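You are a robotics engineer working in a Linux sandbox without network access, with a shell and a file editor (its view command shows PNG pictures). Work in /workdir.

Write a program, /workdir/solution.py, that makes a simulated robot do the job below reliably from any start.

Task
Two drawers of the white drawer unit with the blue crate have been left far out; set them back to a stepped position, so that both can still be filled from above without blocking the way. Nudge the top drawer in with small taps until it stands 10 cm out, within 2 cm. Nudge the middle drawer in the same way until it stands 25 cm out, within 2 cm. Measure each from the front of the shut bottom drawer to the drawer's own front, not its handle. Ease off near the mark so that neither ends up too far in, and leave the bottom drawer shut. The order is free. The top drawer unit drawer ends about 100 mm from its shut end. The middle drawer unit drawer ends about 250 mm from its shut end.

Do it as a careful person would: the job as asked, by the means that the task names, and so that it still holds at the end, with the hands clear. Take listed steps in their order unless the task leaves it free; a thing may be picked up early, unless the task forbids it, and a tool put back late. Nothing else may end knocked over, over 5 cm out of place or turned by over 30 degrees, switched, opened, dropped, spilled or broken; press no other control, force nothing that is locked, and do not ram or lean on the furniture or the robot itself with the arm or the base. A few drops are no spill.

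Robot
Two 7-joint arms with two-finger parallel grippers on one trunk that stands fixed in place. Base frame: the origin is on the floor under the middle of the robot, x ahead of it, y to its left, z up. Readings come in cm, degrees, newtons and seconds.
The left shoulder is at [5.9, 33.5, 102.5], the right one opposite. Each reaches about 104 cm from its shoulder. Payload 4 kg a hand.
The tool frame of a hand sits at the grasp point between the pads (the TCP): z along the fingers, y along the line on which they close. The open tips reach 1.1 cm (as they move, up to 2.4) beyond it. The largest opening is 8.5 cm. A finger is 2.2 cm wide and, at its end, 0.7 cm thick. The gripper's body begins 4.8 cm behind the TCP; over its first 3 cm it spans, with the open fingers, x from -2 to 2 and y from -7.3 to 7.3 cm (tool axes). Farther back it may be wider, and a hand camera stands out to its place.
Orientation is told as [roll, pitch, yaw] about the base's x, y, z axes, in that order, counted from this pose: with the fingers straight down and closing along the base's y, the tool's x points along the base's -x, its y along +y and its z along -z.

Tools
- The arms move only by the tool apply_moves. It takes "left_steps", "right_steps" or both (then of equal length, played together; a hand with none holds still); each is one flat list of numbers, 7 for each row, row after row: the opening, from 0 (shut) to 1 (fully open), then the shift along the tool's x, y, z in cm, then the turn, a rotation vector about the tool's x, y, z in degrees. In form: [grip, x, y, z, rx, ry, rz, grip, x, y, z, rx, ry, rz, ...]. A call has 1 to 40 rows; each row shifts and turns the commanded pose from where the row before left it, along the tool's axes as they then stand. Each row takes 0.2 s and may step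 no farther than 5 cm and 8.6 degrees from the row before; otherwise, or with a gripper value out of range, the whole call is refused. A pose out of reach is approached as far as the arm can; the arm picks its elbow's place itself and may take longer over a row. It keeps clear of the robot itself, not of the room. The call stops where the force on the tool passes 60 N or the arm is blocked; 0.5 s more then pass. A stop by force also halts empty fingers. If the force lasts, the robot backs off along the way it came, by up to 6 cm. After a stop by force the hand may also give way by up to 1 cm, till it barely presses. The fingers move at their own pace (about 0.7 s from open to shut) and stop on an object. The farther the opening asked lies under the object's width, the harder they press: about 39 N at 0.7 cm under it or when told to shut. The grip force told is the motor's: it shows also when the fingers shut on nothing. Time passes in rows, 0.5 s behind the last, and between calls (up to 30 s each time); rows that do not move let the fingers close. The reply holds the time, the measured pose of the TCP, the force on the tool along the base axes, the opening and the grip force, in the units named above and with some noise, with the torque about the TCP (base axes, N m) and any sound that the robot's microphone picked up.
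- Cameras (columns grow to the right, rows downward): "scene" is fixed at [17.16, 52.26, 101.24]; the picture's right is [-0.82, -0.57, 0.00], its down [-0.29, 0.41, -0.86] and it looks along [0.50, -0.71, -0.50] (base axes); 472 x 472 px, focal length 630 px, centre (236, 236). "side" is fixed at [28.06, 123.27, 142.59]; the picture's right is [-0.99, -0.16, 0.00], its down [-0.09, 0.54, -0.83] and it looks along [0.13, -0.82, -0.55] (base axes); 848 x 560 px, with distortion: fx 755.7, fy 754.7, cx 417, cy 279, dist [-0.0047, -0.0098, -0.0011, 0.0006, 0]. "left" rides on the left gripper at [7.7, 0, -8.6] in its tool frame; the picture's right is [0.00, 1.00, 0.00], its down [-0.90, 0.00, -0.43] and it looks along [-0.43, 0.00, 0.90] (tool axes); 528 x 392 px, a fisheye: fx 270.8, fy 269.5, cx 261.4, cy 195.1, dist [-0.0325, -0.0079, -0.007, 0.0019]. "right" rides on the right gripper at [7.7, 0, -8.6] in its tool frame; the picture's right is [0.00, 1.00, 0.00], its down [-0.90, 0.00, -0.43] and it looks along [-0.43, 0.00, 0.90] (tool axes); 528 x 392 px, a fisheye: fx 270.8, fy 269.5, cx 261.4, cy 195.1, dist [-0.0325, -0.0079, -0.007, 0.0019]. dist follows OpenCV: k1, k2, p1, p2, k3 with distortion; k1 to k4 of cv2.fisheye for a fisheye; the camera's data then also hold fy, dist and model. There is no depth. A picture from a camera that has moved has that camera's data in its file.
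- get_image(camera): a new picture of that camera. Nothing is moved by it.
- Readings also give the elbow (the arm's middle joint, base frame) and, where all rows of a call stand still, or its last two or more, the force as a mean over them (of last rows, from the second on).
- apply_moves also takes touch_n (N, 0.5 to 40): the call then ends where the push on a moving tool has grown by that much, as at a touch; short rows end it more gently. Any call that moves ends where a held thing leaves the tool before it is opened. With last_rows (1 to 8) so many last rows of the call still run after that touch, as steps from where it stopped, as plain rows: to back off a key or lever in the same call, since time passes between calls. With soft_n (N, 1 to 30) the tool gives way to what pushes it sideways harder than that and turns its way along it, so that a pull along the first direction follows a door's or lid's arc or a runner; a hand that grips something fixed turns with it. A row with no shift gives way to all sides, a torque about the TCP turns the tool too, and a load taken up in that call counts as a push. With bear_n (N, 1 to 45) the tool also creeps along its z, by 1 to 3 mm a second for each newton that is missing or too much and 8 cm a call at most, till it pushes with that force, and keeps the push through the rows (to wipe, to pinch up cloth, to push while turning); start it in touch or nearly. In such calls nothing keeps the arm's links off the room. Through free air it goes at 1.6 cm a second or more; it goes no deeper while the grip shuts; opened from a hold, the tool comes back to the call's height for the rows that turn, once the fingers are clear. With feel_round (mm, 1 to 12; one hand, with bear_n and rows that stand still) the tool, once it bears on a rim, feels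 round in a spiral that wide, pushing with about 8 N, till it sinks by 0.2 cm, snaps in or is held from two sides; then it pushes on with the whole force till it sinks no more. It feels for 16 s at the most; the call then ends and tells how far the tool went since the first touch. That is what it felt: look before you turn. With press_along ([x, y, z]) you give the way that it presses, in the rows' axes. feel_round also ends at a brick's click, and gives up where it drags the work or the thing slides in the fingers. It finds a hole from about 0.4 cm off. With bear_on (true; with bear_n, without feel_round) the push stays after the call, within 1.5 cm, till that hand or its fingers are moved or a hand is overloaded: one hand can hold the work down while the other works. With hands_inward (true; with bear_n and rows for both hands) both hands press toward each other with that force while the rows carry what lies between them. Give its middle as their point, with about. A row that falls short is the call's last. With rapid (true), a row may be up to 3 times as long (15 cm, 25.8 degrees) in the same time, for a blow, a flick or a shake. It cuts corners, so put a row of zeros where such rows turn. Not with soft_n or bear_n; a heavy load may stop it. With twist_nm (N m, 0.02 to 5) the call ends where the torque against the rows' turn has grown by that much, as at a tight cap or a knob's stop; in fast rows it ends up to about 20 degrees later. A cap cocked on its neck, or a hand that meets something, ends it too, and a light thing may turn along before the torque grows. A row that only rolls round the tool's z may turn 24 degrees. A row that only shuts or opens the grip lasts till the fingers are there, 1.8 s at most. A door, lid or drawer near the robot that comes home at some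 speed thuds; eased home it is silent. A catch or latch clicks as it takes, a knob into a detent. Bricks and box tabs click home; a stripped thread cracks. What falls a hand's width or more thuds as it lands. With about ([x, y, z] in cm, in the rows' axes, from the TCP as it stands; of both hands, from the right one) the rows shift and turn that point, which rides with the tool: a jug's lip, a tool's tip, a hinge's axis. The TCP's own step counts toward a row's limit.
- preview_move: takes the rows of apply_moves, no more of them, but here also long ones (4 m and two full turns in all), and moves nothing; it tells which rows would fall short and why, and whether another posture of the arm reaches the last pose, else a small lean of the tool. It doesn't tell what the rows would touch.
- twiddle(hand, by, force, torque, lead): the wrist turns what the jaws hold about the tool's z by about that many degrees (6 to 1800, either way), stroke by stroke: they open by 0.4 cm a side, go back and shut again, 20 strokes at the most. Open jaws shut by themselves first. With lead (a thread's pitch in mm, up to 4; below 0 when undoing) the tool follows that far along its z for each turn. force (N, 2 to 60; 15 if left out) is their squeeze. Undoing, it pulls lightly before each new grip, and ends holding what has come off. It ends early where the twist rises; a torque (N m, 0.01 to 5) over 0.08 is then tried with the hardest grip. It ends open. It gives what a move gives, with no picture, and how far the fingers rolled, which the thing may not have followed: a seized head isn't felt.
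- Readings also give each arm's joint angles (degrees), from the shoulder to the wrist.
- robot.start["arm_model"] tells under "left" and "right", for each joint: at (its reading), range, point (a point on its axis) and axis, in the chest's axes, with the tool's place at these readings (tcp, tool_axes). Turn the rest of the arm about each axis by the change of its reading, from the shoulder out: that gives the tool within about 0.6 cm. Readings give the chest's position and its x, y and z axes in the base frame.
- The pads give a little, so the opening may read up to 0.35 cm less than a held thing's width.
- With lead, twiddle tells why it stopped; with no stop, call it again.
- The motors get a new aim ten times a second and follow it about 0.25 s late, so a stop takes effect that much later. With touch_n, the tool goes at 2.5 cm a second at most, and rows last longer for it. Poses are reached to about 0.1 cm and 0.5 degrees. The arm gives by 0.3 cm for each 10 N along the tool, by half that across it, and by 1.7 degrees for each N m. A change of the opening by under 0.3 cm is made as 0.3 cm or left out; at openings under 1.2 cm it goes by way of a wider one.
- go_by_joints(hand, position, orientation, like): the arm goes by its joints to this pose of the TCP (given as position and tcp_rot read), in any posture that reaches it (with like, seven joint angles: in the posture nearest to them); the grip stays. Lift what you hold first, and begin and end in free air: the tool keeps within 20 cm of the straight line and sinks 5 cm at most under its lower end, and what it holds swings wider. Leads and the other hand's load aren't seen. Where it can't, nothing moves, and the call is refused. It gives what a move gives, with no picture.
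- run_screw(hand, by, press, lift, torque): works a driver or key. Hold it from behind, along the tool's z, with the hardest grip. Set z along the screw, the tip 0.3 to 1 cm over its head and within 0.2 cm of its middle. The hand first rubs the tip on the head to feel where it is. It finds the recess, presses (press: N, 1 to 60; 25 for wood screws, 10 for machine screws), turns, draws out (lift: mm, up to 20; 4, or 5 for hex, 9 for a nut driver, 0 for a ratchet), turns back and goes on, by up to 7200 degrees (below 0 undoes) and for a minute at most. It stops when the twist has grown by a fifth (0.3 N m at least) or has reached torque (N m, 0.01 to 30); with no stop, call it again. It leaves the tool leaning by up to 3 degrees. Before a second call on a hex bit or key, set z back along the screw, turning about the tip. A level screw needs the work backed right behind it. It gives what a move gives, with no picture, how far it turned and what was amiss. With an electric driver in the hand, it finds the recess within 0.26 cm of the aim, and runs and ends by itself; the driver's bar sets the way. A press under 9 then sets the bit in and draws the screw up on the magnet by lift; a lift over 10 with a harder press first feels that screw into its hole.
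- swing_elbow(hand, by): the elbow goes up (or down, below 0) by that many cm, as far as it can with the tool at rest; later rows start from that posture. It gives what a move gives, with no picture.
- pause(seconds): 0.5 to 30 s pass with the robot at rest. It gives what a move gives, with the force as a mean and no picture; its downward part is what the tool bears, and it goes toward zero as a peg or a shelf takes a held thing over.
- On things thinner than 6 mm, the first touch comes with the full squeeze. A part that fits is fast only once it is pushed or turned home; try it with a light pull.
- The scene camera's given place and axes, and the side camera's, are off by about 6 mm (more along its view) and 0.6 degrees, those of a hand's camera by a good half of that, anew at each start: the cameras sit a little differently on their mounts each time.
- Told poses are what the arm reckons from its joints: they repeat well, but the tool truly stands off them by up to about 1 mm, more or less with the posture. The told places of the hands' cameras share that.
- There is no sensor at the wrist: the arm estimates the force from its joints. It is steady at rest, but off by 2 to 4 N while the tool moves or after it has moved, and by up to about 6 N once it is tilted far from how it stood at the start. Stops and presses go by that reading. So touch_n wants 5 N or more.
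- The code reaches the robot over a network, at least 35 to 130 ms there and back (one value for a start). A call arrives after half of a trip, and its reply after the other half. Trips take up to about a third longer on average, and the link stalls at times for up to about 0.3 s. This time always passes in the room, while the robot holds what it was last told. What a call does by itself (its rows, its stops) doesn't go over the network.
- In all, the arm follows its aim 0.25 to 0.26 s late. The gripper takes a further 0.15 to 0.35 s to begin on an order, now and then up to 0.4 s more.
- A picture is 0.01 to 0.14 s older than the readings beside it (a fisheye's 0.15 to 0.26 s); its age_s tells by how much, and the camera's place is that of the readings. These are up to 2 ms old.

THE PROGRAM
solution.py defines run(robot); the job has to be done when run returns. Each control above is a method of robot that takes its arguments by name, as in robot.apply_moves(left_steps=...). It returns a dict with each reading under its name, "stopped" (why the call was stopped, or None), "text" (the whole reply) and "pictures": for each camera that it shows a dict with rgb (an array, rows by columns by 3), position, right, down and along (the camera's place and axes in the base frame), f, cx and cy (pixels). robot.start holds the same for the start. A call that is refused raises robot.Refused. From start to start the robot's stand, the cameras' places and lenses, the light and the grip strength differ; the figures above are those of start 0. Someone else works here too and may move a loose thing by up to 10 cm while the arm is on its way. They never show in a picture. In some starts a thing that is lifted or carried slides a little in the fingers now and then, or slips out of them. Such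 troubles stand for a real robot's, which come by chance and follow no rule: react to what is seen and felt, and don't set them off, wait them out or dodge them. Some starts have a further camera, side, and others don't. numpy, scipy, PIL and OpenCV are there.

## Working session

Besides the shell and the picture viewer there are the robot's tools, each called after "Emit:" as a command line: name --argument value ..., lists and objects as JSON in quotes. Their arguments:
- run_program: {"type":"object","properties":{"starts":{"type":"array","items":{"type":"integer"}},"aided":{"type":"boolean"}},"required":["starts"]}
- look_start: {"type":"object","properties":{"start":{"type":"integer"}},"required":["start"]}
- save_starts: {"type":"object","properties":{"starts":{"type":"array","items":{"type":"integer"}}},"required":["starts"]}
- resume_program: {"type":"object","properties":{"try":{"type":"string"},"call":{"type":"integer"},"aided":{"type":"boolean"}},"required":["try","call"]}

Start 0 reads:
time: 0.0
left_position: [58.02, 21.79, 79.19]
left_tcp_rot: [0.0, 0.0, 0.0]
left_ft_force: [0.0, 0.0, 0.0]
left_moment: [0.0, 0.0, 0.0]
left_gripper_width: 8.51
left_grasp_force: 0.0
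left_joint angles: [-9.7, 53.4, -39.6, 86.1, 38.8, 54.8, 138.5]
left_elbow: [38.91, 39.29, 127.9]
right_position: [53.03, -29.27, 76.01]
right_tcp_rot: [0.0, -0.1, 0.0]
right_ft_force: [0.0, 0.0, 0.0]
right_moment: [0.0, 0.0, 0.0]
right_gripper_width: 8.51
right_grasp_force: 0.2
right_joint angles: [-18.3, 50.7, -36.7, 100.3, 42.2, 43.6, 139.8]
right_elbow: [36.5, -43.81, 129.39]
chest position: [0.0, -0.0, 102.49]
chest axes: [[1.0, 0.0, 0.0], [0.0, 1.0, 0.0], [0.0, 0.0, 1.0]]
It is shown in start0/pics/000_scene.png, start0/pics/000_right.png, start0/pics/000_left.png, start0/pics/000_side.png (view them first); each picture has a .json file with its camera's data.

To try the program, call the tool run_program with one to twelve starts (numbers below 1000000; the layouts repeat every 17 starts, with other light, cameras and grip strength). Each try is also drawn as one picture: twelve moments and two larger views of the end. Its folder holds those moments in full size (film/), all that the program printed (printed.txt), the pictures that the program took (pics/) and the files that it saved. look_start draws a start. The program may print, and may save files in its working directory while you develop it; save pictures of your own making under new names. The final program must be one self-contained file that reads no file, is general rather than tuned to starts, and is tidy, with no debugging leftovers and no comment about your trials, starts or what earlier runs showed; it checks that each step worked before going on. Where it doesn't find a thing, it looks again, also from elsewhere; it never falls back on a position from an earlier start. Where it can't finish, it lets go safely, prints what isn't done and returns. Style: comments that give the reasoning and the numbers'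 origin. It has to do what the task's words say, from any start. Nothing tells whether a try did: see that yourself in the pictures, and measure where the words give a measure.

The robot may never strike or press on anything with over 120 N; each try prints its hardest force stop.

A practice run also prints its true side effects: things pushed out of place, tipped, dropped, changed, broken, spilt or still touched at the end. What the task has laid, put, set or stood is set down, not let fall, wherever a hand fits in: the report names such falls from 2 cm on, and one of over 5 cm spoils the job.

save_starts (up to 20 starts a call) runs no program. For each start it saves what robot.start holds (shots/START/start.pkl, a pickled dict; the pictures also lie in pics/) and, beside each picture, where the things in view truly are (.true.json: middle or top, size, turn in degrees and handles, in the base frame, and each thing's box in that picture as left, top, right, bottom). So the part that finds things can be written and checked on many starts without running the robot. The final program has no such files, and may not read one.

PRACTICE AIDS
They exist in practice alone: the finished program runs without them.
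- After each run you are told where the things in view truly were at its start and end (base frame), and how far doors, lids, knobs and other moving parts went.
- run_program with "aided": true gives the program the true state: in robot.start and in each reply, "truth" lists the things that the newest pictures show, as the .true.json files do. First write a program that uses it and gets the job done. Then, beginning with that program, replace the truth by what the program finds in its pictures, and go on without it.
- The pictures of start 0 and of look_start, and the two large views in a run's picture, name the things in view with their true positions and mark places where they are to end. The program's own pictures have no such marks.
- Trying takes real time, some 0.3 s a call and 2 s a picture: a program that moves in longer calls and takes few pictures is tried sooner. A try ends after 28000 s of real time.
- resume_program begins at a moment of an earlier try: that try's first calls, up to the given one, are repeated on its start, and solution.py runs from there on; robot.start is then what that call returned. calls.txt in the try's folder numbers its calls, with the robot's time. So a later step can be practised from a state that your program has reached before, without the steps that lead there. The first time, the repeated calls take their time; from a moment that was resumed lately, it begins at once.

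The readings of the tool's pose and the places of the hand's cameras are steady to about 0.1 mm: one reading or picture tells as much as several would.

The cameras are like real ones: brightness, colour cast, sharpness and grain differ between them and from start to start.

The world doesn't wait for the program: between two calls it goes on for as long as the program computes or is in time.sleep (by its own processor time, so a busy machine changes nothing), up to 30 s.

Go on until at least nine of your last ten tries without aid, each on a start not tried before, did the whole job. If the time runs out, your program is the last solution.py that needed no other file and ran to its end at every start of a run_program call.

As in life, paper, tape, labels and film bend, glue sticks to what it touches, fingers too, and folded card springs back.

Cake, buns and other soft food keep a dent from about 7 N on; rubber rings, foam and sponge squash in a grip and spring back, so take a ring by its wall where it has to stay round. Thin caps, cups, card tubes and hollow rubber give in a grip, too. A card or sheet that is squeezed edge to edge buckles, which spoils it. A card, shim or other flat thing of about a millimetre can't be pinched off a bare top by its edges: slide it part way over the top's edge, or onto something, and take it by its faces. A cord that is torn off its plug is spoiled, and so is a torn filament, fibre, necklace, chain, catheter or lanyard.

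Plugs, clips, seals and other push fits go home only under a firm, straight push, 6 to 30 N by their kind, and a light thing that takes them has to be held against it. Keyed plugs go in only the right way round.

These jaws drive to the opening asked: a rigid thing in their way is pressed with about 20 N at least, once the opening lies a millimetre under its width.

```bash
cd /workdir; ls -laR . | head -50; for f in start0/pics/*.json; do echo $f; cat $f; echo; done
```

```text
.:
total 16
drwxr-xr-x  4 agent agent 4096 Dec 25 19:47 .
drwxr-xr-x 22 root  root  4096 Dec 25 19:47 ..
drwxr-xr-x  2 agent agent 4096 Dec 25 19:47 pics
drwxr-xr-x  3 agent agent 4096 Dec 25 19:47 start0

./pics:
total 8
drwxr-xr-x 2 agent agent 4096 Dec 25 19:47 .
drwxr-xr-x 4 agent agent 4096 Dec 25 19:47 ..

./start0:
total 12
drwxr-xr-x 3 agent agent 4096 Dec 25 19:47 .
drwxr-xr-x 4 agent agent 4096 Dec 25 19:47 ..
drwxr-xr-x 2 agent agent 4096 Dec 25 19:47 pics

./start0/pics:
total 1436
drwxr-xr-x 2 agent agent   4096 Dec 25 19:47 .
drwxr-xr-x 3 agent agent   4096 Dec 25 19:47 ..
-rw-r--r-- 1 agent agent    270 Jan  1  1970 000_left.json
-rw-r--r-- 1 agent agent 245804 Jan  1  1970 000_left.png
-rw-r--r-- 1 agent agent    271 Jan  1  1970 000_right.json
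-rw-r--r-- 1 agent agent 268471 Jan  1  1970 000_right.png
-rw-r--r-- 1 agent agent    194 Jan  1  1970 000_scene.json
-rw-r--r-- 1 agent agent 268667 Jan  1  1970 000_scene.png
-rw-r--r-- 1 agent agent    276 Jan  1  1970 000_side.json
-rw-r--r-- 1 agent agent 653787 Jan  1  1970 000_side.png
start0/pics/000_left.json
{"position": [50.36, 21.75, 87.85], "right": [0.0014, 1.0, -0.0006], "down": [0.9029, -0.001, 0.4298], "along": [0.4298, -0.0012, -0.9029], "f": 270.8, "cx": 261.4, "cy": 195.1, "fy": 269.5, "dist": [-0.0325, -0.0079, -0.007, 0.0019], "model": "fisheye", "age_s": 0.181}
start0/pics/000_right.json
{"position": [45.32, -29.36, 84.63], "right": [0.0018, 1.0, -0.0015], "down": [0.9026, -0.001, 0.4305], "along": [0.4305, -0.0022, -0.9026], "f": 270.8, "cx": 261.4, "cy": 195.1, "fy": 269.5, "dist": [-0.0325, -0.0079, -0.007, 0.0019], "model": "fisheye", "age_s": 0.217}
start0/pics/000_scene.json
{"position": [17.16, 52.26, 101.24], "right": [-0.8196, -0.573, 0.0], "down": [-0.288, 0.412, -0.8644], "along": [0.4953, -0.7085, -0.5027], "f": 629.8, "cx": 236.0, "cy": 236.0, "age_s": 0.034}
start0/pics/000_side.json
{"position": [28.06, 123.27, 142.59], "right": [-0.9869, -0.1612, 0.0], "down": [-0.0888, 0.5437, -0.8345], "along": [0.1346, -0.8236, -0.551], "f": 755.7, "cx": 417.0, "cy": 279.0, "fy": 754.7, "dist": [-0.0047, -0.0098, -0.0011, 0.0006, 0], "model": "radial", "age_s": 0.05}
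```

View /workdir/start0/pics/000_scene.png

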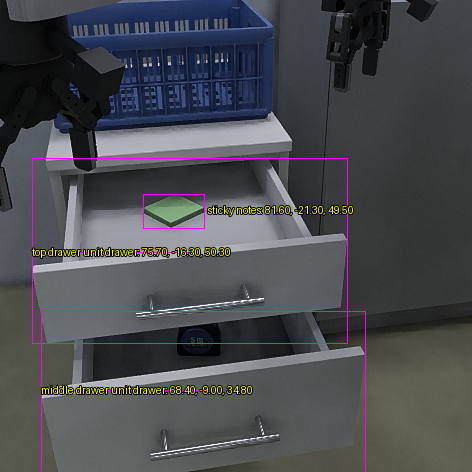

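View /workdir/start0/pics/000_side.png

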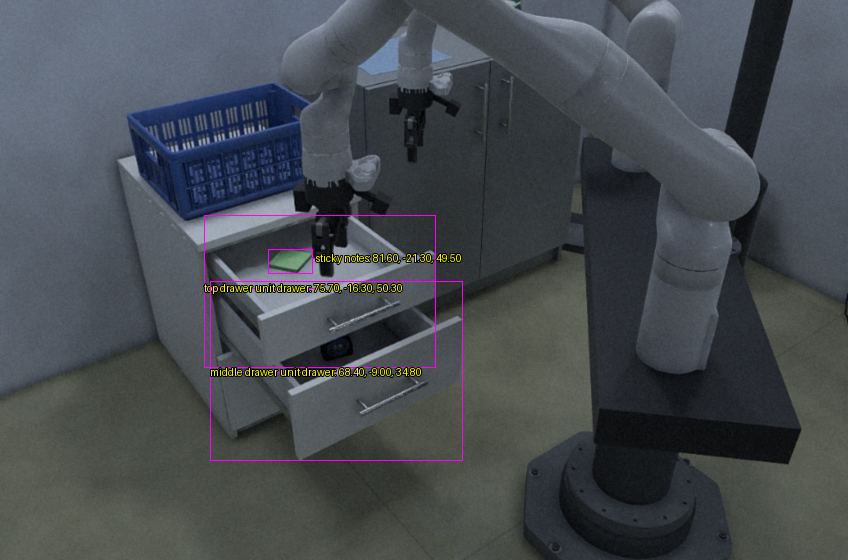

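View /workdir/start0/pics/000_left.png

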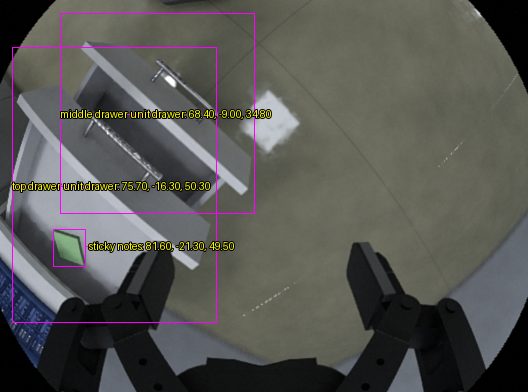

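View /workdir/start0/pics/000_right.png

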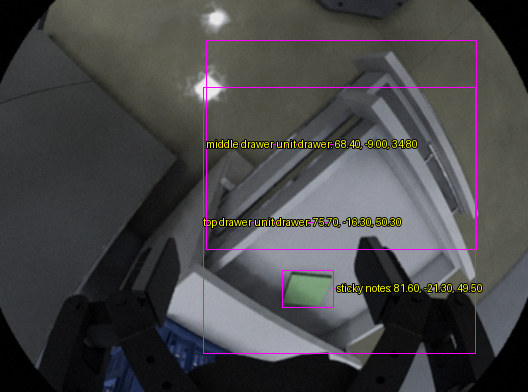

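Emit:
save_starts --starts '[0,1,2,3,4,5,6,7,8,9,10,11,12,13,14,15,16]'

```text
shots/0: start.pkl, pics/000_scene.true.json, pics/000_right.true.json, pics/000_left.true.json, pics/000_side.true.json
shots/1: start.pkl, pics/000_scene.true.json, pics/000_right.true.json, pics/000_left.true.json, pics/000_side.true.json
shots/2: start.pkl, pics/000_scene.true.json, pics/000_right.true.json, pics/000_left.true.json, pics/000_side.true.json
shots/3: start.pkl, pics/000_scene.true.json, pics/000_right.true.json, pics/000_left.true.json, pics/000_side.true.json
shots/4: start.pkl, pics/000_scene.true.json, pics/000_right.true.json, pics/000_left.true.json, pics/000_side.true.json
shots/5: start.pkl, pics/000_scene.true.json, pics/000_right.true.json, pics/000_left.true.json, pics/000_side.true.json
shots/6: start.pkl, pics/000_scene.true.json, pics/000_right.true.json, pics/000_left.true.json, pics/000_side.true.json
shots/7: start.pkl, pics/000_scene.true.json, pics/000_right.true.json, pics/000_left.true.json, pics/000_side.true.json
shots/8: start.pkl, pics/000_scene.true.json, pics/000_right.true.json, pics/000_left.true.json, pics/000_side.true.json
shots/9: start.pkl, pics/000_scene.true.json, pics/000_right.true.json, pics/000_left.true.json, pics/000_side.true.json
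shots/10: start.pkl, pics/000_scene.true.json, pics/000_right.true.json, pics/000_left.true.json, pics/000_side.true.json
shots/11: start.pkl, pics/000_scene.true.json, pics/000_right.true.json, pics/000_left.true.json, pics/000_side.true.json
shots/12: start.pkl, pics/000_scene.true.json, pics/000_right.true.json, pics/000_left.true.json, pics/000_side.true.json
shots/13: start.pkl, pics/000_scene.true.json, pics/000_right.true.json, pics/000_left.true.json, pics/000_side.true.json
shots/14: start.pkl, pics/000_scene.true.json, pics/000_right.true.json, pics/000_left.true.json, pics/000_side.true.json
shots/15: start.pkl, pics/000_scene.true.json, pics/000_right.true.json, pics/000_left.true.json, pics/000_side.true.json
shots/16: start.pkl, pics/000_scene.true.json, pics/000_right.true.json, pics/000_left.true.json, pics/000_side.true.json
```

```bash
cd /workdir; nproc; free -g; python3 -c "import cv2, scipy, numpy, sys; print(cv2.__version__, scipy.__version__, numpy.__version__, sys.version)"; pip list 2>/dev/null | head -50
```

```text
2
               total        used        free      shared  buff/cache   available
Mem:               3           0           3           0           0           3
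Swap:              0           0           0
4.12.0 1.16.1 2.3.5 3.13.15 (main, Aug  5 2026, 12:25:43) [GCC 15.3.0]
```

```bash
cd /workdir; ls shots/0 shots/0/pics; cat shots/0/pics/000_scene.true.json; echo; cat shots/0/pics/000_side.true.json; python3 -c "
import pickle
s=pickle.load(open('shots/0/start.pkl','rb'))
for k,v in s.items():
    if k=='pictures':
        for c,p in v.items(): print(c,{a:(b if a!='rgb' else b.shape) for a,b in p.items()})
    else: print(k,':',v)
"
```

```text
shots/0:
pics
start.pkl

shots/0/pics:
000_left.json
000_left.png
000_left.true.json
000_right.json
000_right.png
000_right.true.json
000_scene.json
000_scene.png
000_scene.true.json
000_side.json
000_side.png
000_side.true.json
{"time_s": 0.0, "things": [{"name": "top drawer unit drawer", "centre": [75.7, -16.3, 50.3], "handles": [[58.7, 0.7, 51.6]], "moves": "slides", "axis": [-0.71, 0.71, 0.0], "now": 30.0, "shut_open": [0.0, 45.5], "box": [32, 158, 347, 343]}, {"name": "middle drawer unit drawer", "centre": [68.4, -9.0, 34.8], "handles": [[51.6, 7.8, 36.8]], "moves": "slides", "axis": [-0.71, 0.71, 0.0], "now": 40.0, "shut_open": [0.0, 45.5], "box": [41, 311, 365, 472]}, {"name": "sticky notes", "centre": [81.6, -21.3, 49.5], "size": [7.6, 7.6, 1.0], "yaw": -100.0, "tilt": 0, "foot_top_z": [49.0, 50.0], "box": [143, 194, 204, 228]}]}
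{"time_s": 0.0, "things": [{"name": "top drawer unit drawer", "centre": [75.7, -16.3, 50.3], "handles": [[58.7, 0.7, 51.6]], "moves": "slides", "axis": [-0.71, 0.71, 0.0], "now": 30.0, "shut_open": [0.0, 45.5], "box": [204, 215, 435, 367]}, {"name": "middle drawer unit drawer", "centre": [68.4, -9.0, 34.8], "handles": [[51.6, 7.8, 36.8]], "moves": "slides", "axis": [-0.71, 0.71, 0.0], "now": 40.0, "shut_open": [0.0, 45.5], "box": [210, 281, 462, 460]}, {"name": "sticky notes", "centre": [81.6, -21.3, 49.5], "size": [7.6, 7.6, 1.0], "yaw": -100.0, "tilt": 0, "foot_top_z": [49.0, 50.0], "box": [268, 249, 312, 273]}]}stopped : None
text : time: 0.0
left_position: [58.02, 21.79, 79.19]
left_tcp_rot: [0.0, 0.0, 0.0]
left_ft_force: [0.0, 0.0, 0.0]
left_moment: [0.0, 0.0, 0.0]
left_gripper_width: 8.51
left_grasp_force: 0.0
left_joint angles: [-9.7, 53.4, -39.6, 86.1, 38.8, 54.8, 138.5]
left_elbow: [38.91, 39.29, 127.9]
right_position: [53.03, -29.27, 76.01]
right_tcp_rot: [0.0, -0.1, 0.0]
right_ft_force: [0.0, 0.0, 0.0]
right_moment: [0.0, 0.0, 0.0]
right_gripper_width: 8.51
right_grasp_force: 0.2
right_joint angles: [-18.3, 50.7, -36.7, 100.3, 42.2, 43.6, 139.8]
right_elbow: [36.5, -43.81, 129.39]
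chest position: [0.0, -0.0, 102.49]
chest axes: [[1.0, 0.0, 0.0], [0.0, 1.0, 0.0], [0.0, 0.0, 1.0]]
time : 0.0
left_position : [58.02, 21.79, 79.19]
left_tcp_rot : [0.0, 0.0, 0.0]
left_ft_force : [0.0, 0.0, 0.0]
left_moment : [0.0, 0.0, 0.0]
left_gripper_width : 8.51
left_grasp_force : 0.0
left_joint angles : [-9.7, 53.4, -39.6, 86.1, 38.8, 54.8, 138.5]
left_elbow : [38.91, 39.29, 127.9]
right_position : [53.03, -29.27, 76.01]
right_tcp_rot : [0.0, -0.1, 0.0]
right_ft_force : [0.0, 0.0, 0.0]
right_moment : [0.0, 0.0, 0.0]
right_gripper_width : 8.51
right_grasp_force : 0.2
right_joint angles : [-18.3, 50.7, -36.7, 100.3, 42.2, 43.6, 139.8]
right_elbow : [36.5, -43.81, 129.39]
chest position : [0.0, -0.0, 102.49]
chest axes : [[1.0, 0.0, 0.0], [0.0, 1.0, 0.0], [0.0, 0.0, 1.0]]
scene {'position': array([ 17.16,  52.26, 101.24]), 'right': array([-0.8196, -0.573 ,  0.    ]), 'down': array([-0.288 ,  0.412 , -0.8644]), 'along': array([ 0.4953, -0.7085, -0.5027]), 'f': 629.8, 'cx': 236.0, 'cy': 236.0, 'age_s': 0.034, 'rgb': (472, 472, 3)}
right {'position': array([ 45.32, -29.36,  84.63]), 'right': array([ 0.0018,  1.    , -0.0015]), 'down': array([ 0.9026, -0.001 ,  0.4305]), 'along': array([ 0.4305, -0.0022, -0.9026]), 'f': 270.8, 'cx': 261.4, 'cy': 195.1, 'fy': 269.5, 'dist': array([-0.0325, -0.0079, -0.007 ,  0.0019]), 'model': 'fisheye', 'age_s': 0.217, 'rgb': (392, 528, 3)}
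left {'position': array([50.36, 21.75, 87.85]), 'right': array([ 1.4e-03,  1.0e+00, -6.0e-04]), 'down': array([ 0.9029, -0.001 ,  0.4298]), 'along': array([ 0.4298, -0.0012, -0.9029]), 'f': 270.8, 'cx': 261.4, 'cy': 195.1, 'fy': 269.5, 'dist': array([-0.0325, -0.0079, -0.007 ,  0.0019]), 'model': 'fisheye', 'age_s': 0.181, 'rgb': (392, 528, 3)}
side {'position': array([ 28.06, 123.27, 142.59]), 'right': array([-0.9869, -0.1612,  0.    ]), 'down': array([-0.0888,  0.5437, -0.8345]), 'along': array([ 0.1346, -0.8236, -0.551 ]), 'f': 755.7, 'cx': 417.0, 'cy': 279.0, 'fy': 754.7, 'dist': array([-0.0047, -0.0098, -0.0011,  0.0006,  0.    ]), 'model': 'radial', 'age_s': 0.05, 'rgb': (560, 848, 3)}
arm_model : {'left': {'at': [-9.71, 53.35, -39.65, 86.11, 38.83, 54.82, 138.53], 'range': [[-175.0, 175.0], [-126.0, 126.0], [-175.0, 175.0], [2.0, 145.0], [-175.0, 175.0], [-117.0, 117.0], [-175.0, 175.0]], 'point': [[6.0, 33.0, -12.84], [5.91, 33.53, 0.0], [22.44, 37.0, 12.56], [38.92, 39.33, 25.44], [51.54, 27.53, 13.76], [58.02, 21.78, 7.66], [58.02, 21.78, -9.08]], 'axis': [[0.0, 0.0, -1.0], [-0.1686, 0.9857, 0.0], [0.7908, 0.1353, 0.5969], [0.2455, 0.8232, -0.5119], [0.6129, -0.541, -0.5759], [0.6622, 0.7493, 0.0009], [0.0008, 0.0005, -1.0]], 'slides': [False, False, False, False, False, False, False], 'tcp': [58.03, 21.78, -23.29], 'tool_axes': [[-1.0, 0.0, -0.0008], [0.0, 1.0, 0.0005], [0.0008, 0.0005, -1.0]]}, 'right': {'at': [-18.34, 50.7, -36.7, 100.3, 42.19, 43.6, 139.8], 'range': [[-175.0, 175.0], [-126.0, 126.0], [-175.0, 175.0], [2.0, 145.0], [-175.0, 175.0], [-117.0, 117.0], [-175.0, 175.0]], 'point': [[6.0, -33.0, -12.84], [5.83, -33.51, 0.0], [21.08, -39.24, 13.32], [36.47, -43.8, 26.94], [47.41, -33.98, 12.15], [52.99, -29.26, 4.49], [53.0, -29.25, -12.26]], 'axis':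 [[0.0, 0.0, 1.0], [0.3147, 0.9492, 0.0], [-0.7345, 0.2435, -0.6334], [-0.1069, 0.8802, 0.4624], [-0.528, -0.4444, 0.7237], [-0.6451, 0.7641, -0.0015], [-0.0015, 0.0006, 1.0]], 'slides': [False, False, False, False, False, False, False], 'tcp': [53.02, -29.26, -26.46], 'tool_axes': [[-1.0, 0.0005, -0.0015], [0.0005, 1.0, -0.0006], [0.0015, -0.0006, -1.0]]}}
```

```bash
cd /workdir; mkdir -p dev; cat > dev/mont.py <<'E'
import pickle,sys,numpy as np,cv2
cam=sys.argv[1]; ids=[int(a) for a in sys.argv[3:]]
ims=[]
for i in ids:
    s=pickle.load(open(f'shots/{i}/start.pkl','rb'))
    if cam not in s['pictures']: continue
    im=s['pictures'][cam]['rgb'][:,:,::-1].copy()
    h=330; im=cv2.resize(im,(int(im.shape[1]*h/im.shape[0]),h),interpolation=cv2.INTER_AREA)
    cv2.putText(im,str(i),(5,25),0,0.9,(0,255,255),2); ims.append(im)
w=max(i.shape[1] for i in ims)
n=max(1,1900//w)
ims=[np.pad(i,((0,0),(0,w-i.shape[1]),(0,0))) for i in ims]
while len(ims)%n: ims.append(ims[0]*0)
cv2.imwrite(sys.argv[2],np.vstack([np.hstack(ims[k:k+n]) for k in range(0,len(ims),n)]))
E
for c in scene side left right; do python3 dev/mont.py $c dev/m_$c.png $(seq 0 16); done
```

```text
(no output)
```

View /workdir/dev/m_scene.png

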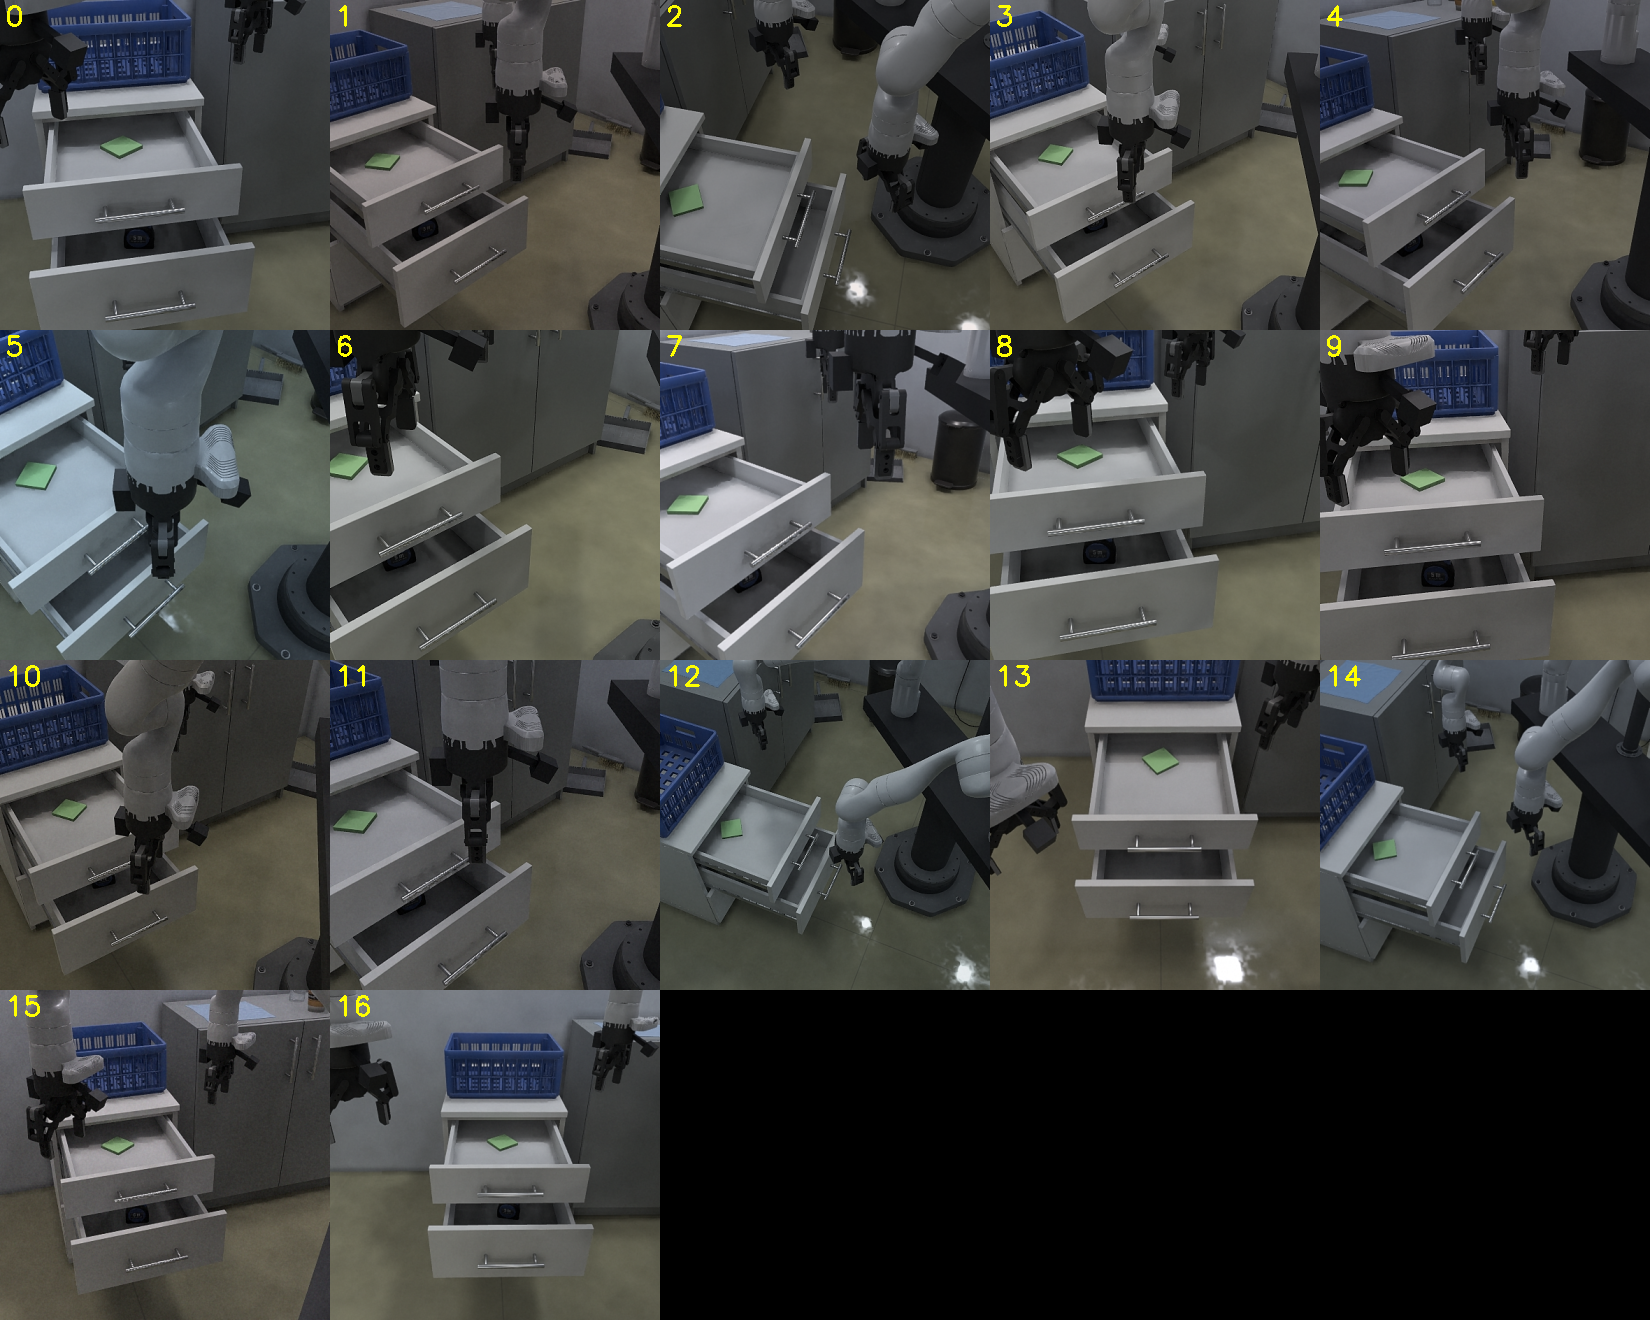

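View /workdir/dev/m_side.png

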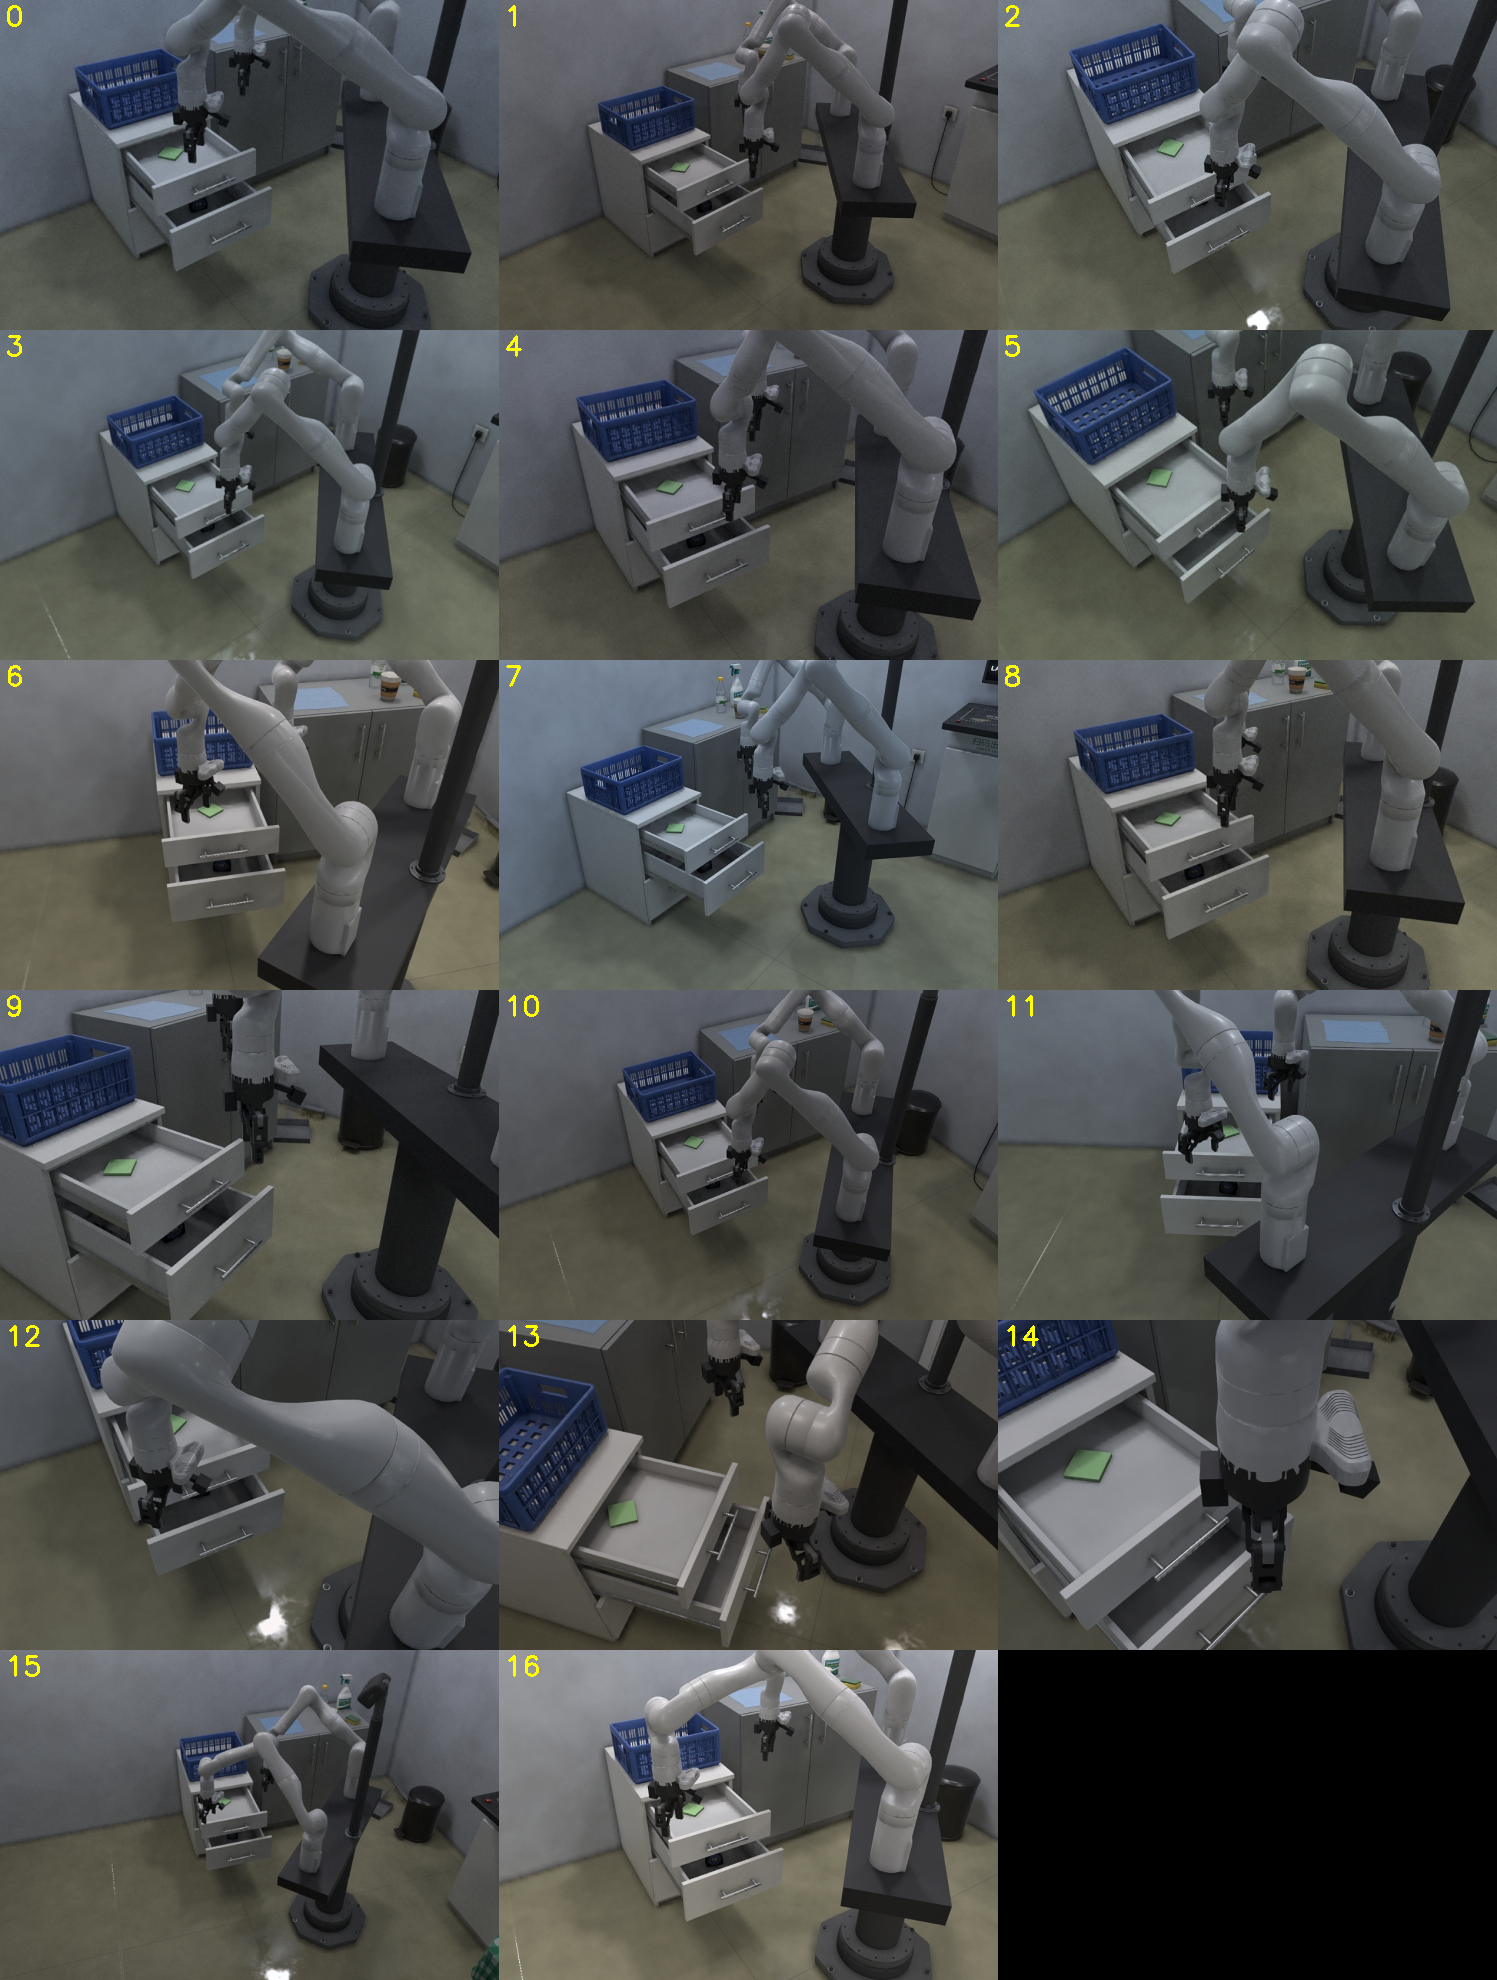

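```bash
cd /workdir; cat > dev/tab.py <<'E'
import pickle,json,glob,sys,numpy as np
for i in map(int,sys.argv[1:]):
    s=pickle.load(open(f'shots/{i}/start.pkl','rb'))
    th={}
    for f in glob.glob(f'shots/{i}/pics/*.true.json'):
        for t in json.load(open(f))['things']: th[t['name']]=t
    print(i,list(s['pictures']),s['left_position'],s['right_position'],s['left_tcp_rot'],s['right_tcp_rot'],s['chest position'], s['pictures']['scene']['position'],s['pictures']['scene']['f'],s['pictures']['scene']['rgb'].shape)
    for n,t in th.items():
        print('    ',n,{k:v for k,v in t.items() if k not in('name','box','moves')})
E
python3 dev/tab.py $(seq 0 16)
```

```text
0 ['scene', 'right', 'left', 'side'] [58.02, 21.79, 79.19] [53.03, -29.27, 76.01] [0.0, 0.0, 0.0] [0.0, -0.1, 0.0] [0.0, -0.0, 102.49] [ 17.16  52.26 101.24] 629.8 (472, 472, 3)
     top drawer unit drawer {'centre': [75.7, -16.3, 50.3], 'handles': [[58.7, 0.7, 51.6]], 'axis': [-0.71, 0.71, 0.0], 'now': 30.0, 'shut_open': [0.0, 45.5]}
     middle drawer unit drawer {'centre': [68.4, -9.0, 34.8], 'handles': [[51.6, 7.8, 36.8]], 'axis': [-0.71, 0.71, 0.0], 'now': 40.0, 'shut_open': [0.0, 45.5]}
     sticky notes {'centre': [81.6, -21.3, 49.5], 'size': [7.6, 7.6, 1.0], 'yaw': -100.0, 'tilt': 0, 'foot_top_z': [49.0, 50.0]}
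1 ['scene', 'right', 'left', 'side'] [47.52, 26.31, 74.51] [51.94, -16.03, 75.48] [0.0, 0.0, 0.0] [0.0, 0.0, 0.0] [-0.01, 0.01, 102.49] [ 49.69  96.02 114.11] 648.4 (472, 472, 3)
     top drawer unit drawer {'centre': [79.2, -12.8, 50.3], 'handles': [[62.2, 4.2, 51.6]], 'axis': [-0.71, 0.71, 0.0], 'now': 30.0, 'shut_open': [0.0, 45.5]}
     middle drawer unit drawer {'centre': [71.9, -5.4, 34.8], 'handles': [[55.2, 11.3, 36.8]], 'axis': [-0.71, 0.71, 0.0], 'now': 40.0, 'shut_open': [0.0, 45.5]}
     sticky notes {'centre': [85.1, -17.7, 49.5], 'size': [7.6, 7.6, 1.0], 'yaw': -100.0, 'tilt': 0, 'foot_top_z': [49.0, 50.0]}
2 ['scene', 'right', 'left', 'side'] [49.29, 22.74, 74.0] [53.05, -12.03, 80.59] [-0.1, 0.0, -0.1] [0.0, -0.1, -0.1] [0.0, 0.01, 102.47] [ 86.61  61.67 145.76] 648.4 (472, 472, 3)
     top drawer unit drawer {'centre': [75.7, -9.2, 50.3], 'handles': [[58.7, 7.8, 51.6]], 'axis': [-0.71, 0.71, 0.0], 'now': 30.0, 'shut_open': [0.0, 45.5]}
     middle drawer unit drawer {'centre': [68.4, -1.9, 34.8], 'handles': [[51.6, 14.8, 36.8]], 'axis': [-0.71, 0.71, 0.0], 'now': 40.0, 'shut_open': [0.0, 45.5]}
     sticky notes {'centre': [81.6, -14.2, 49.5], 'size': [7.6, 7.6, 1.0], 'yaw': -100.0, 'tilt': 0, 'foot_top_z': [49.0, 50.0]}
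3 ['scene', 'right', 'left', 'side'] [50.09, 21.13, 77.5] [56.49, -21.69, 72.53] [0.0, 0.0, 0.0] [-0.1, -0.1, 0.1] [-0.0, 0.01, 102.5] [ 37.87  82.85 128.61] 648.4 (472, 472, 3)
     top drawer unit drawer {'centre': [75.7, -16.3, 50.3], 'handles': [[58.7, 0.7, 51.6]], 'axis': [-0.71, 0.71, 0.0], 'now': 30.0, 'shut_open': [0.0, 45.5]}
     middle drawer unit drawer {'centre': [68.4, -9.0, 34.8], 'handles': [[51.6, 7.8, 36.8]], 'axis': [-0.71, 0.71, 0.0], 'now': 40.0, 'shut_open': [0.0, 45.5]}
     sticky notes {'centre': [81.6, -21.3, 49.5], 'size': [7.6, 7.6, 1.0], 'yaw': -100.0, 'tilt': 0, 'foot_top_z': [49.0, 50.0]}
     tape measure {'centre': [68.8, -10.9, 34.5], 'size': [7.2, 3.2, 6.7], 'yaw': -147.0, 'tilt': 1, 'foot_top_z': [31.1, 37.9]}
4 ['scene', 'right', 'left', 'side'] [50.45, 20.26, 71.04] [51.46, -17.47, 76.55] [0.0, -0.1, -0.1] [0.0, 0.0, -0.1] [0.01, -0.01, 102.47] [ 70.5   95.12 111.08] 648.4 (472, 472, 3)
     top drawer unit drawer {'centre': [79.2, -12.8, 50.3], 'handles': [[62.2, 4.2, 51.6]], 'axis': [-0.71, 0.71, 0.0], 'now': 30.0, 'shut_open': [0.0, 45.5]}
     middle drawer unit drawer {'centre': [71.9, -5.4, 34.8], 'handles': [[55.2, 11.3, 36.8]], 'axis': [-0.71, 0.71, 0.0], 'now': 40.0, 'shut_open': [0.0, 45.5]}
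     sticky notes {'centre': [85.1, -17.7, 49.5], 'size': [7.6, 7.6, 1.0], 'yaw': -100.0, 'tilt': 0, 'foot_top_z': [49.0, 50.0]}
5 ['scene', 'right', 'left', 'side'] [49.87, 21.56, 75.48] [56.18, -21.14, 75.03] [0.0, 0.0, 0.0] [0.0, 0.0, 0.0] [-0.01, -0.01, 102.45] [ 49.52  48.89 118.07] 537.9 (472, 472, 3)
     top drawer unit drawer {'centre': [75.7, -9.2, 50.3], 'handles': [[58.7, 7.8, 51.6]], 'axis': [-0.71, 0.71, 0.0], 'now': 30.0, 'shut_open': [0.0, 45.5]}
     middle drawer unit drawer {'centre': [68.4, -1.9, 34.8], 'handles': [[51.6, 14.8, 36.8]], 'axis': [-0.71, 0.71, 0.0], 'now': 40.0, 'shut_open': [0.0, 45.5]}
     sticky notes {'centre': [81.6, -14.2, 49.5], 'size': [7.6, 7.6, 1.0], 'yaw': -100.0, 'tilt': 0, 'foot_top_z': [49.0, 50.0]}
6 ['scene', 'right', 'left', 'side'] [54.62, 17.97, 80.84] [50.07, -21.09, 77.38] [0.0, 0.0, 0.0] [0.0, 0.0, 0.0] [0.01, 0.0, 102.48] [ 40.15  56.8  104.4 ] 640.3 (472, 472, 3)
     top drawer unit drawer {'centre': [75.7, -16.3, 50.3], 'handles': [[58.7, 0.7, 51.6]], 'axis': [-0.71, 0.71, 0.0], 'now': 30.0, 'shut_open': [0.0, 45.5]}
     middle drawer unit drawer {'centre': [68.4, -9.0, 34.8], 'handles': [[51.6, 7.8, 36.8]], 'axis': [-0.71, 0.71, 0.0], 'now': 40.0, 'shut_open': [0.0, 45.5]}
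     sticky notes {'centre': [81.6, -21.3, 49.5], 'size': [7.6, 7.6, 1.0], 'yaw': -100.0, 'tilt': 0, 'foot_top_z': [49.0, 50.0]}
7 ['scene', 'right', 'left', 'side'] [49.51, 22.33, 77.59] [48.8, -23.95, 73.75] [0.0, 0.0, 0.0] [0.0, -0.1, 0.0] [0.02, 0.02, 102.5] [60.64 63.43 96.09] 525.4 (472, 472, 3)
     top drawer unit drawer {'centre': [79.2, -12.8, 50.3], 'handles': [[62.2, 4.2, 51.6]], 'axis': [-0.71, 0.71, 0.0], 'now': 30.0, 'shut_open': [0.0, 45.5]}
     middle drawer unit drawer {'centre': [71.9, -5.4, 34.8], 'handles': [[55.2, 11.3, 36.8]], 'axis': [-0.71, 0.71, 0.0], 'now': 40.0, 'shut_open': [0.0, 45.5]}
     sticky notes {'centre': [85.1, -17.7, 49.5], 'size': [7.6, 7.6, 1.0], 'yaw': -100.0, 'tilt': 0, 'foot_top_z': [49.0, 50.0]}
8 ['scene', 'right', 'left', 'side'] [47.99, 25.42, 78.15] [55.09, -17.62, 70.37] [0.0, 0.0, 0.0] [0.0, 0.0, 0.0] [0.0, 0.02, 102.48] [15.69 55.35 98.93] 648.4 (472, 472, 3)
     top drawer unit drawer {'centre': [75.7, -9.2, 50.3], 'handles': [[58.7, 7.8, 51.6]], 'axis': [-0.71, 0.71, 0.0], 'now': 30.0, 'shut_open': [0.0, 45.5]}
     middle drawer unit drawer {'centre': [68.4, -1.9, 34.8], 'handles': [[51.6, 14.8, 36.8]], 'axis': [-0.71, 0.71, 0.0], 'now': 40.0, 'shut_open': [0.0, 45.5]}
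     sticky notes {'centre': [81.6, -14.2, 49.5], 'size': [7.6, 7.6, 1.0], 'yaw': -100.0, 'tilt': 0, 'foot_top_z': [49.0, 50.0]}
     tape measure {'centre': [68.8, -3.8, 34.5], 'size': [7.2, 3.2, 6.7], 'yaw': -147.0, 'tilt': 1, 'foot_top_z': [31.1, 37.9]}
9 ['scene', 'right', 'left', 'side'] [51.21, 18.07, 74.17] [49.8, -21.77, 80.8] [0.0, 0.0, -0.1] [0.0, -0.1, 0.0] [0.01, -0.01, 102.49] [13.17 49.38 97.8 ] 648.4 (472, 472, 3)
     top drawer unit drawer {'centre': [75.7, -16.3, 50.3], 'handles': [[58.7, 0.7, 51.6]], 'axis': [-0.71, 0.71, 0.0], 'now': 30.0, 'shut_open': [0.0, 45.5]}
     middle drawer unit drawer {'centre': [68.4, -9.0, 34.8], 'handles': [[51.6, 7.8, 36.8]], 'axis': [-0.71, 0.71, 0.0], 'now': 40.0, 'shut_open': [0.0, 45.5]}
     sticky notes {'centre': [81.6, -21.3, 49.5], 'size': [7.6, 7.6, 1.0], 'yaw': -100.0, 'tilt': 0, 'foot_top_z': [49.0, 50.0]}
10 ['scene', 'right', 'left', 'side'] [47.11, 26.99, 77.1] [51.58, -17.18, 78.51] [0.0, 0.1, -0.1] [0.0, -0.1, 0.0] [0.02, 0.0, 102.5] [ 31.94  81.16 133.92] 648.4 (472, 472, 3)
     top drawer unit drawer {'centre': [79.2, -12.8, 50.3], 'handles': [[62.2, 4.2, 51.6]], 'axis': [-0.71, 0.71, 0.0], 'now': 30.0, 'shut_open': [0.0, 45.5]}
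     middle drawer unit drawer {'centre': [71.9, -5.4, 34.8], 'handles': [[55.2, 11.3, 36.8]], 'axis': [-0.71, 0.71, 0.0], 'now': 40.0, 'shut_open': [0.0, 45.5]}
     sticky notes {'centre': [85.1, -17.7, 49.5], 'size': [7.6, 7.6, 1.0], 'yaw': -100.0, 'tilt': 0, 'foot_top_z': [49.0, 50.0]}
11 ['scene', 'right', 'left', 'side'] [50.15, 20.95, 71.68] [55.05, -17.08, 76.56] [0.0, 0.0, 0.0] [-0.1, 0.0, 0.0] [0.01, -0.02, 102.49] [ 48.05  63.4  103.38] 557.6 (472, 472, 3)
     top drawer unit drawer {'centre': [75.7, -9.2, 50.3], 'handles': [[58.7, 7.8, 51.6]], 'axis': [-0.71, 0.71, 0.0], 'now': 30.0, 'shut_open': [0.0, 45.5]}
     middle drawer unit drawer {'centre': [68.4, -1.9, 34.8], 'handles': [[51.6, 14.8, 36.8]], 'axis': [-0.71, 0.71, 0.0], 'now': 40.0, 'shut_open': [0.0, 45.5]}
     sticky notes {'centre': [81.6, -14.2, 49.5], 'size': [7.6, 7.6, 1.0], 'yaw': -100.0, 'tilt': 0, 'foot_top_z': [49.0, 50.0]}
12 ['scene', 'right', 'left', 'side'] [55.55, 26.12, 76.76] [63.67, -32.26, 79.65] [0.0, 0.0, 0.0] [0.0, 0.0, 0.1] [-0.0, 0.01, 102.48] [ 87.8   85.68 188.46] 648.4 (472, 472, 3)
     top drawer unit drawer {'centre': [75.7, -16.3, 50.3], 'handles': [[58.7, 0.7, 51.6]], 'axis': [-0.71, 0.71, 0.0], 'now': 30.0, 'shut_open': [0.0, 45.5]}
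     middle drawer unit drawer {'centre': [68.4, -9.0, 34.8], 'handles': [[51.6, 7.8, 36.8]], 'axis': [-0.71, 0.71, 0.0], 'now': 40.0, 'shut_open': [0.0, 45.5]}
     sticky notes {'centre': [81.6, -21.3, 49.5], 'size': [7.6, 7.6, 1.0], 'yaw': -100.0, 'tilt': 0, 'foot_top_z': [49.0, 50.0]}
     returns crate {'centre': [100.4, -41.0, 68.5], 'size': [40.0, 30.0, 17.0], 'yaw': -135.0, 'tilt': 0, 'foot_top_z': [60.0, 77.0], 'handles': [[114.2, -27.2, 75.5], [86.6, -54.8, 75.5]]}
13 ['scene', 'right', 'left', 'side'] [62.54, 31.99, 81.25] [52.3, -14.82, 79.59] [0.0, 0.0, 0.0] [0.0, 0.0, 0.0] [-0.02, -0.01, 102.48] [ 29.53  39.75 123.09] 538.9 (472, 472, 3)
     top drawer unit drawer {'centre': [79.2, -12.8, 50.3], 'handles': [[62.2, 4.2, 51.6]], 'axis': [-0.71, 0.71, 0.0], 'now': 30.0, 'shut_open': [0.0, 45.5]}
     middle drawer unit drawer {'centre': [71.9, -5.4, 34.8], 'handles': [[55.2, 11.3, 36.8]], 'axis': [-0.71, 0.71, 0.0], 'now': 40.0, 'shut_open': [0.0, 45.5]}
     sticky notes {'centre': [85.1, -17.7, 49.5], 'size': [7.6, 7.6, 1.0], 'yaw': -100.0, 'tilt': 0, 'foot_top_z': [49.0, 50.0]}
14 ['scene', 'right', 'left', 'side'] [48.51, 24.45, 78.35] [49.89, -21.65, 72.64] [0.0, 0.0, 0.0] [0.0, -0.1, 0.0] [0.01, 0.01, 102.48] [ 91.71  93.3  170.67] 648.4 (472, 472, 3)
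     top drawer unit drawer {'centre': [75.7, -9.2, 50.3], 'handles': [[58.7, 7.8, 51.6]], 'axis': [-0.71, 0.71, 0.0], 'now': 30.0, 'shut_open': [0.0, 45.5]}
     middle drawer unit drawer {'centre': [68.4, -1.9, 34.8], 'handles': [[51.6, 14.8, 36.8]], 'axis': [-0.71, 0.71, 0.0], 'now': 40.0, 'shut_open': [0.0, 45.5]}
     sticky notes {'centre': [81.6, -14.2, 49.5], 'size': [7.6, 7.6, 1.0], 'yaw': -100.0, 'tilt': 0, 'foot_top_z': [49.0, 50.0]}
15 ['scene', 'right', 'left', 'side'] [63.49, 31.31, 80.98] [51.7, -16.73, 74.32] [0.0, -0.1, 0.0] [0.0, 0.0, -0.1] [-0.01, -0.0, 102.49] [ 13.57  87.93 121.79] 648.4 (472, 472, 3)
     top drawer unit drawer {'centre': [79.2, -12.8, 50.3], 'handles': [[62.2, 4.2, 51.6]], 'axis': [-0.71, 0.71, 0.0], 'now': 30.0, 'shut_open': [0.0, 45.5]}
     middle drawer unit drawer {'centre': [71.9, -5.4, 34.8], 'handles': [[55.2, 11.3, 36.8]], 'axis': [-0.71, 0.71, 0.0], 'now': 40.0, 'shut_open': [0.0, 45.5]}
     sticky notes {'centre': [85.1, -17.7, 49.5], 'size': [7.6, 7.6, 1.0], 'yaw': -100.0, 'tilt': 0, 'foot_top_z': [49.0, 50.0]}
16 ['scene', 'right', 'left', 'side'] [63.71, 40.71, 80.89] [50.7, -19.6, 76.67] [0.0, -0.1, -0.1] [0.0, 0.0, -0.1] [0.02, -0.0, 102.47] [ 13.81  61.48 105.92] 485.1 (472, 472, 3)
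     top drawer unit drawer {'centre': [75.7, -9.2, 50.3], 'handles': [[58.7, 7.8, 51.6]], 'axis': [-0.71, 0.71, 0.0], 'now': 30.0, 'shut_open': [0.0, 45.5]}
     middle drawer unit drawer {'centre': [68.4, -1.9, 34.8], 'handles': [[51.6, 14.8, 36.8]], 'axis': [-0.71, 0.71, 0.0], 'now': 40.0, 'shut_open': [0.0, 45.5]}
     sticky notes {'centre': [81.6, -14.2, 49.5], 'size': [7.6, 7.6, 1.0], 'yaw': -100.0, 'tilt': 0, 'foot_top_z': [49.0, 50.0]}
```

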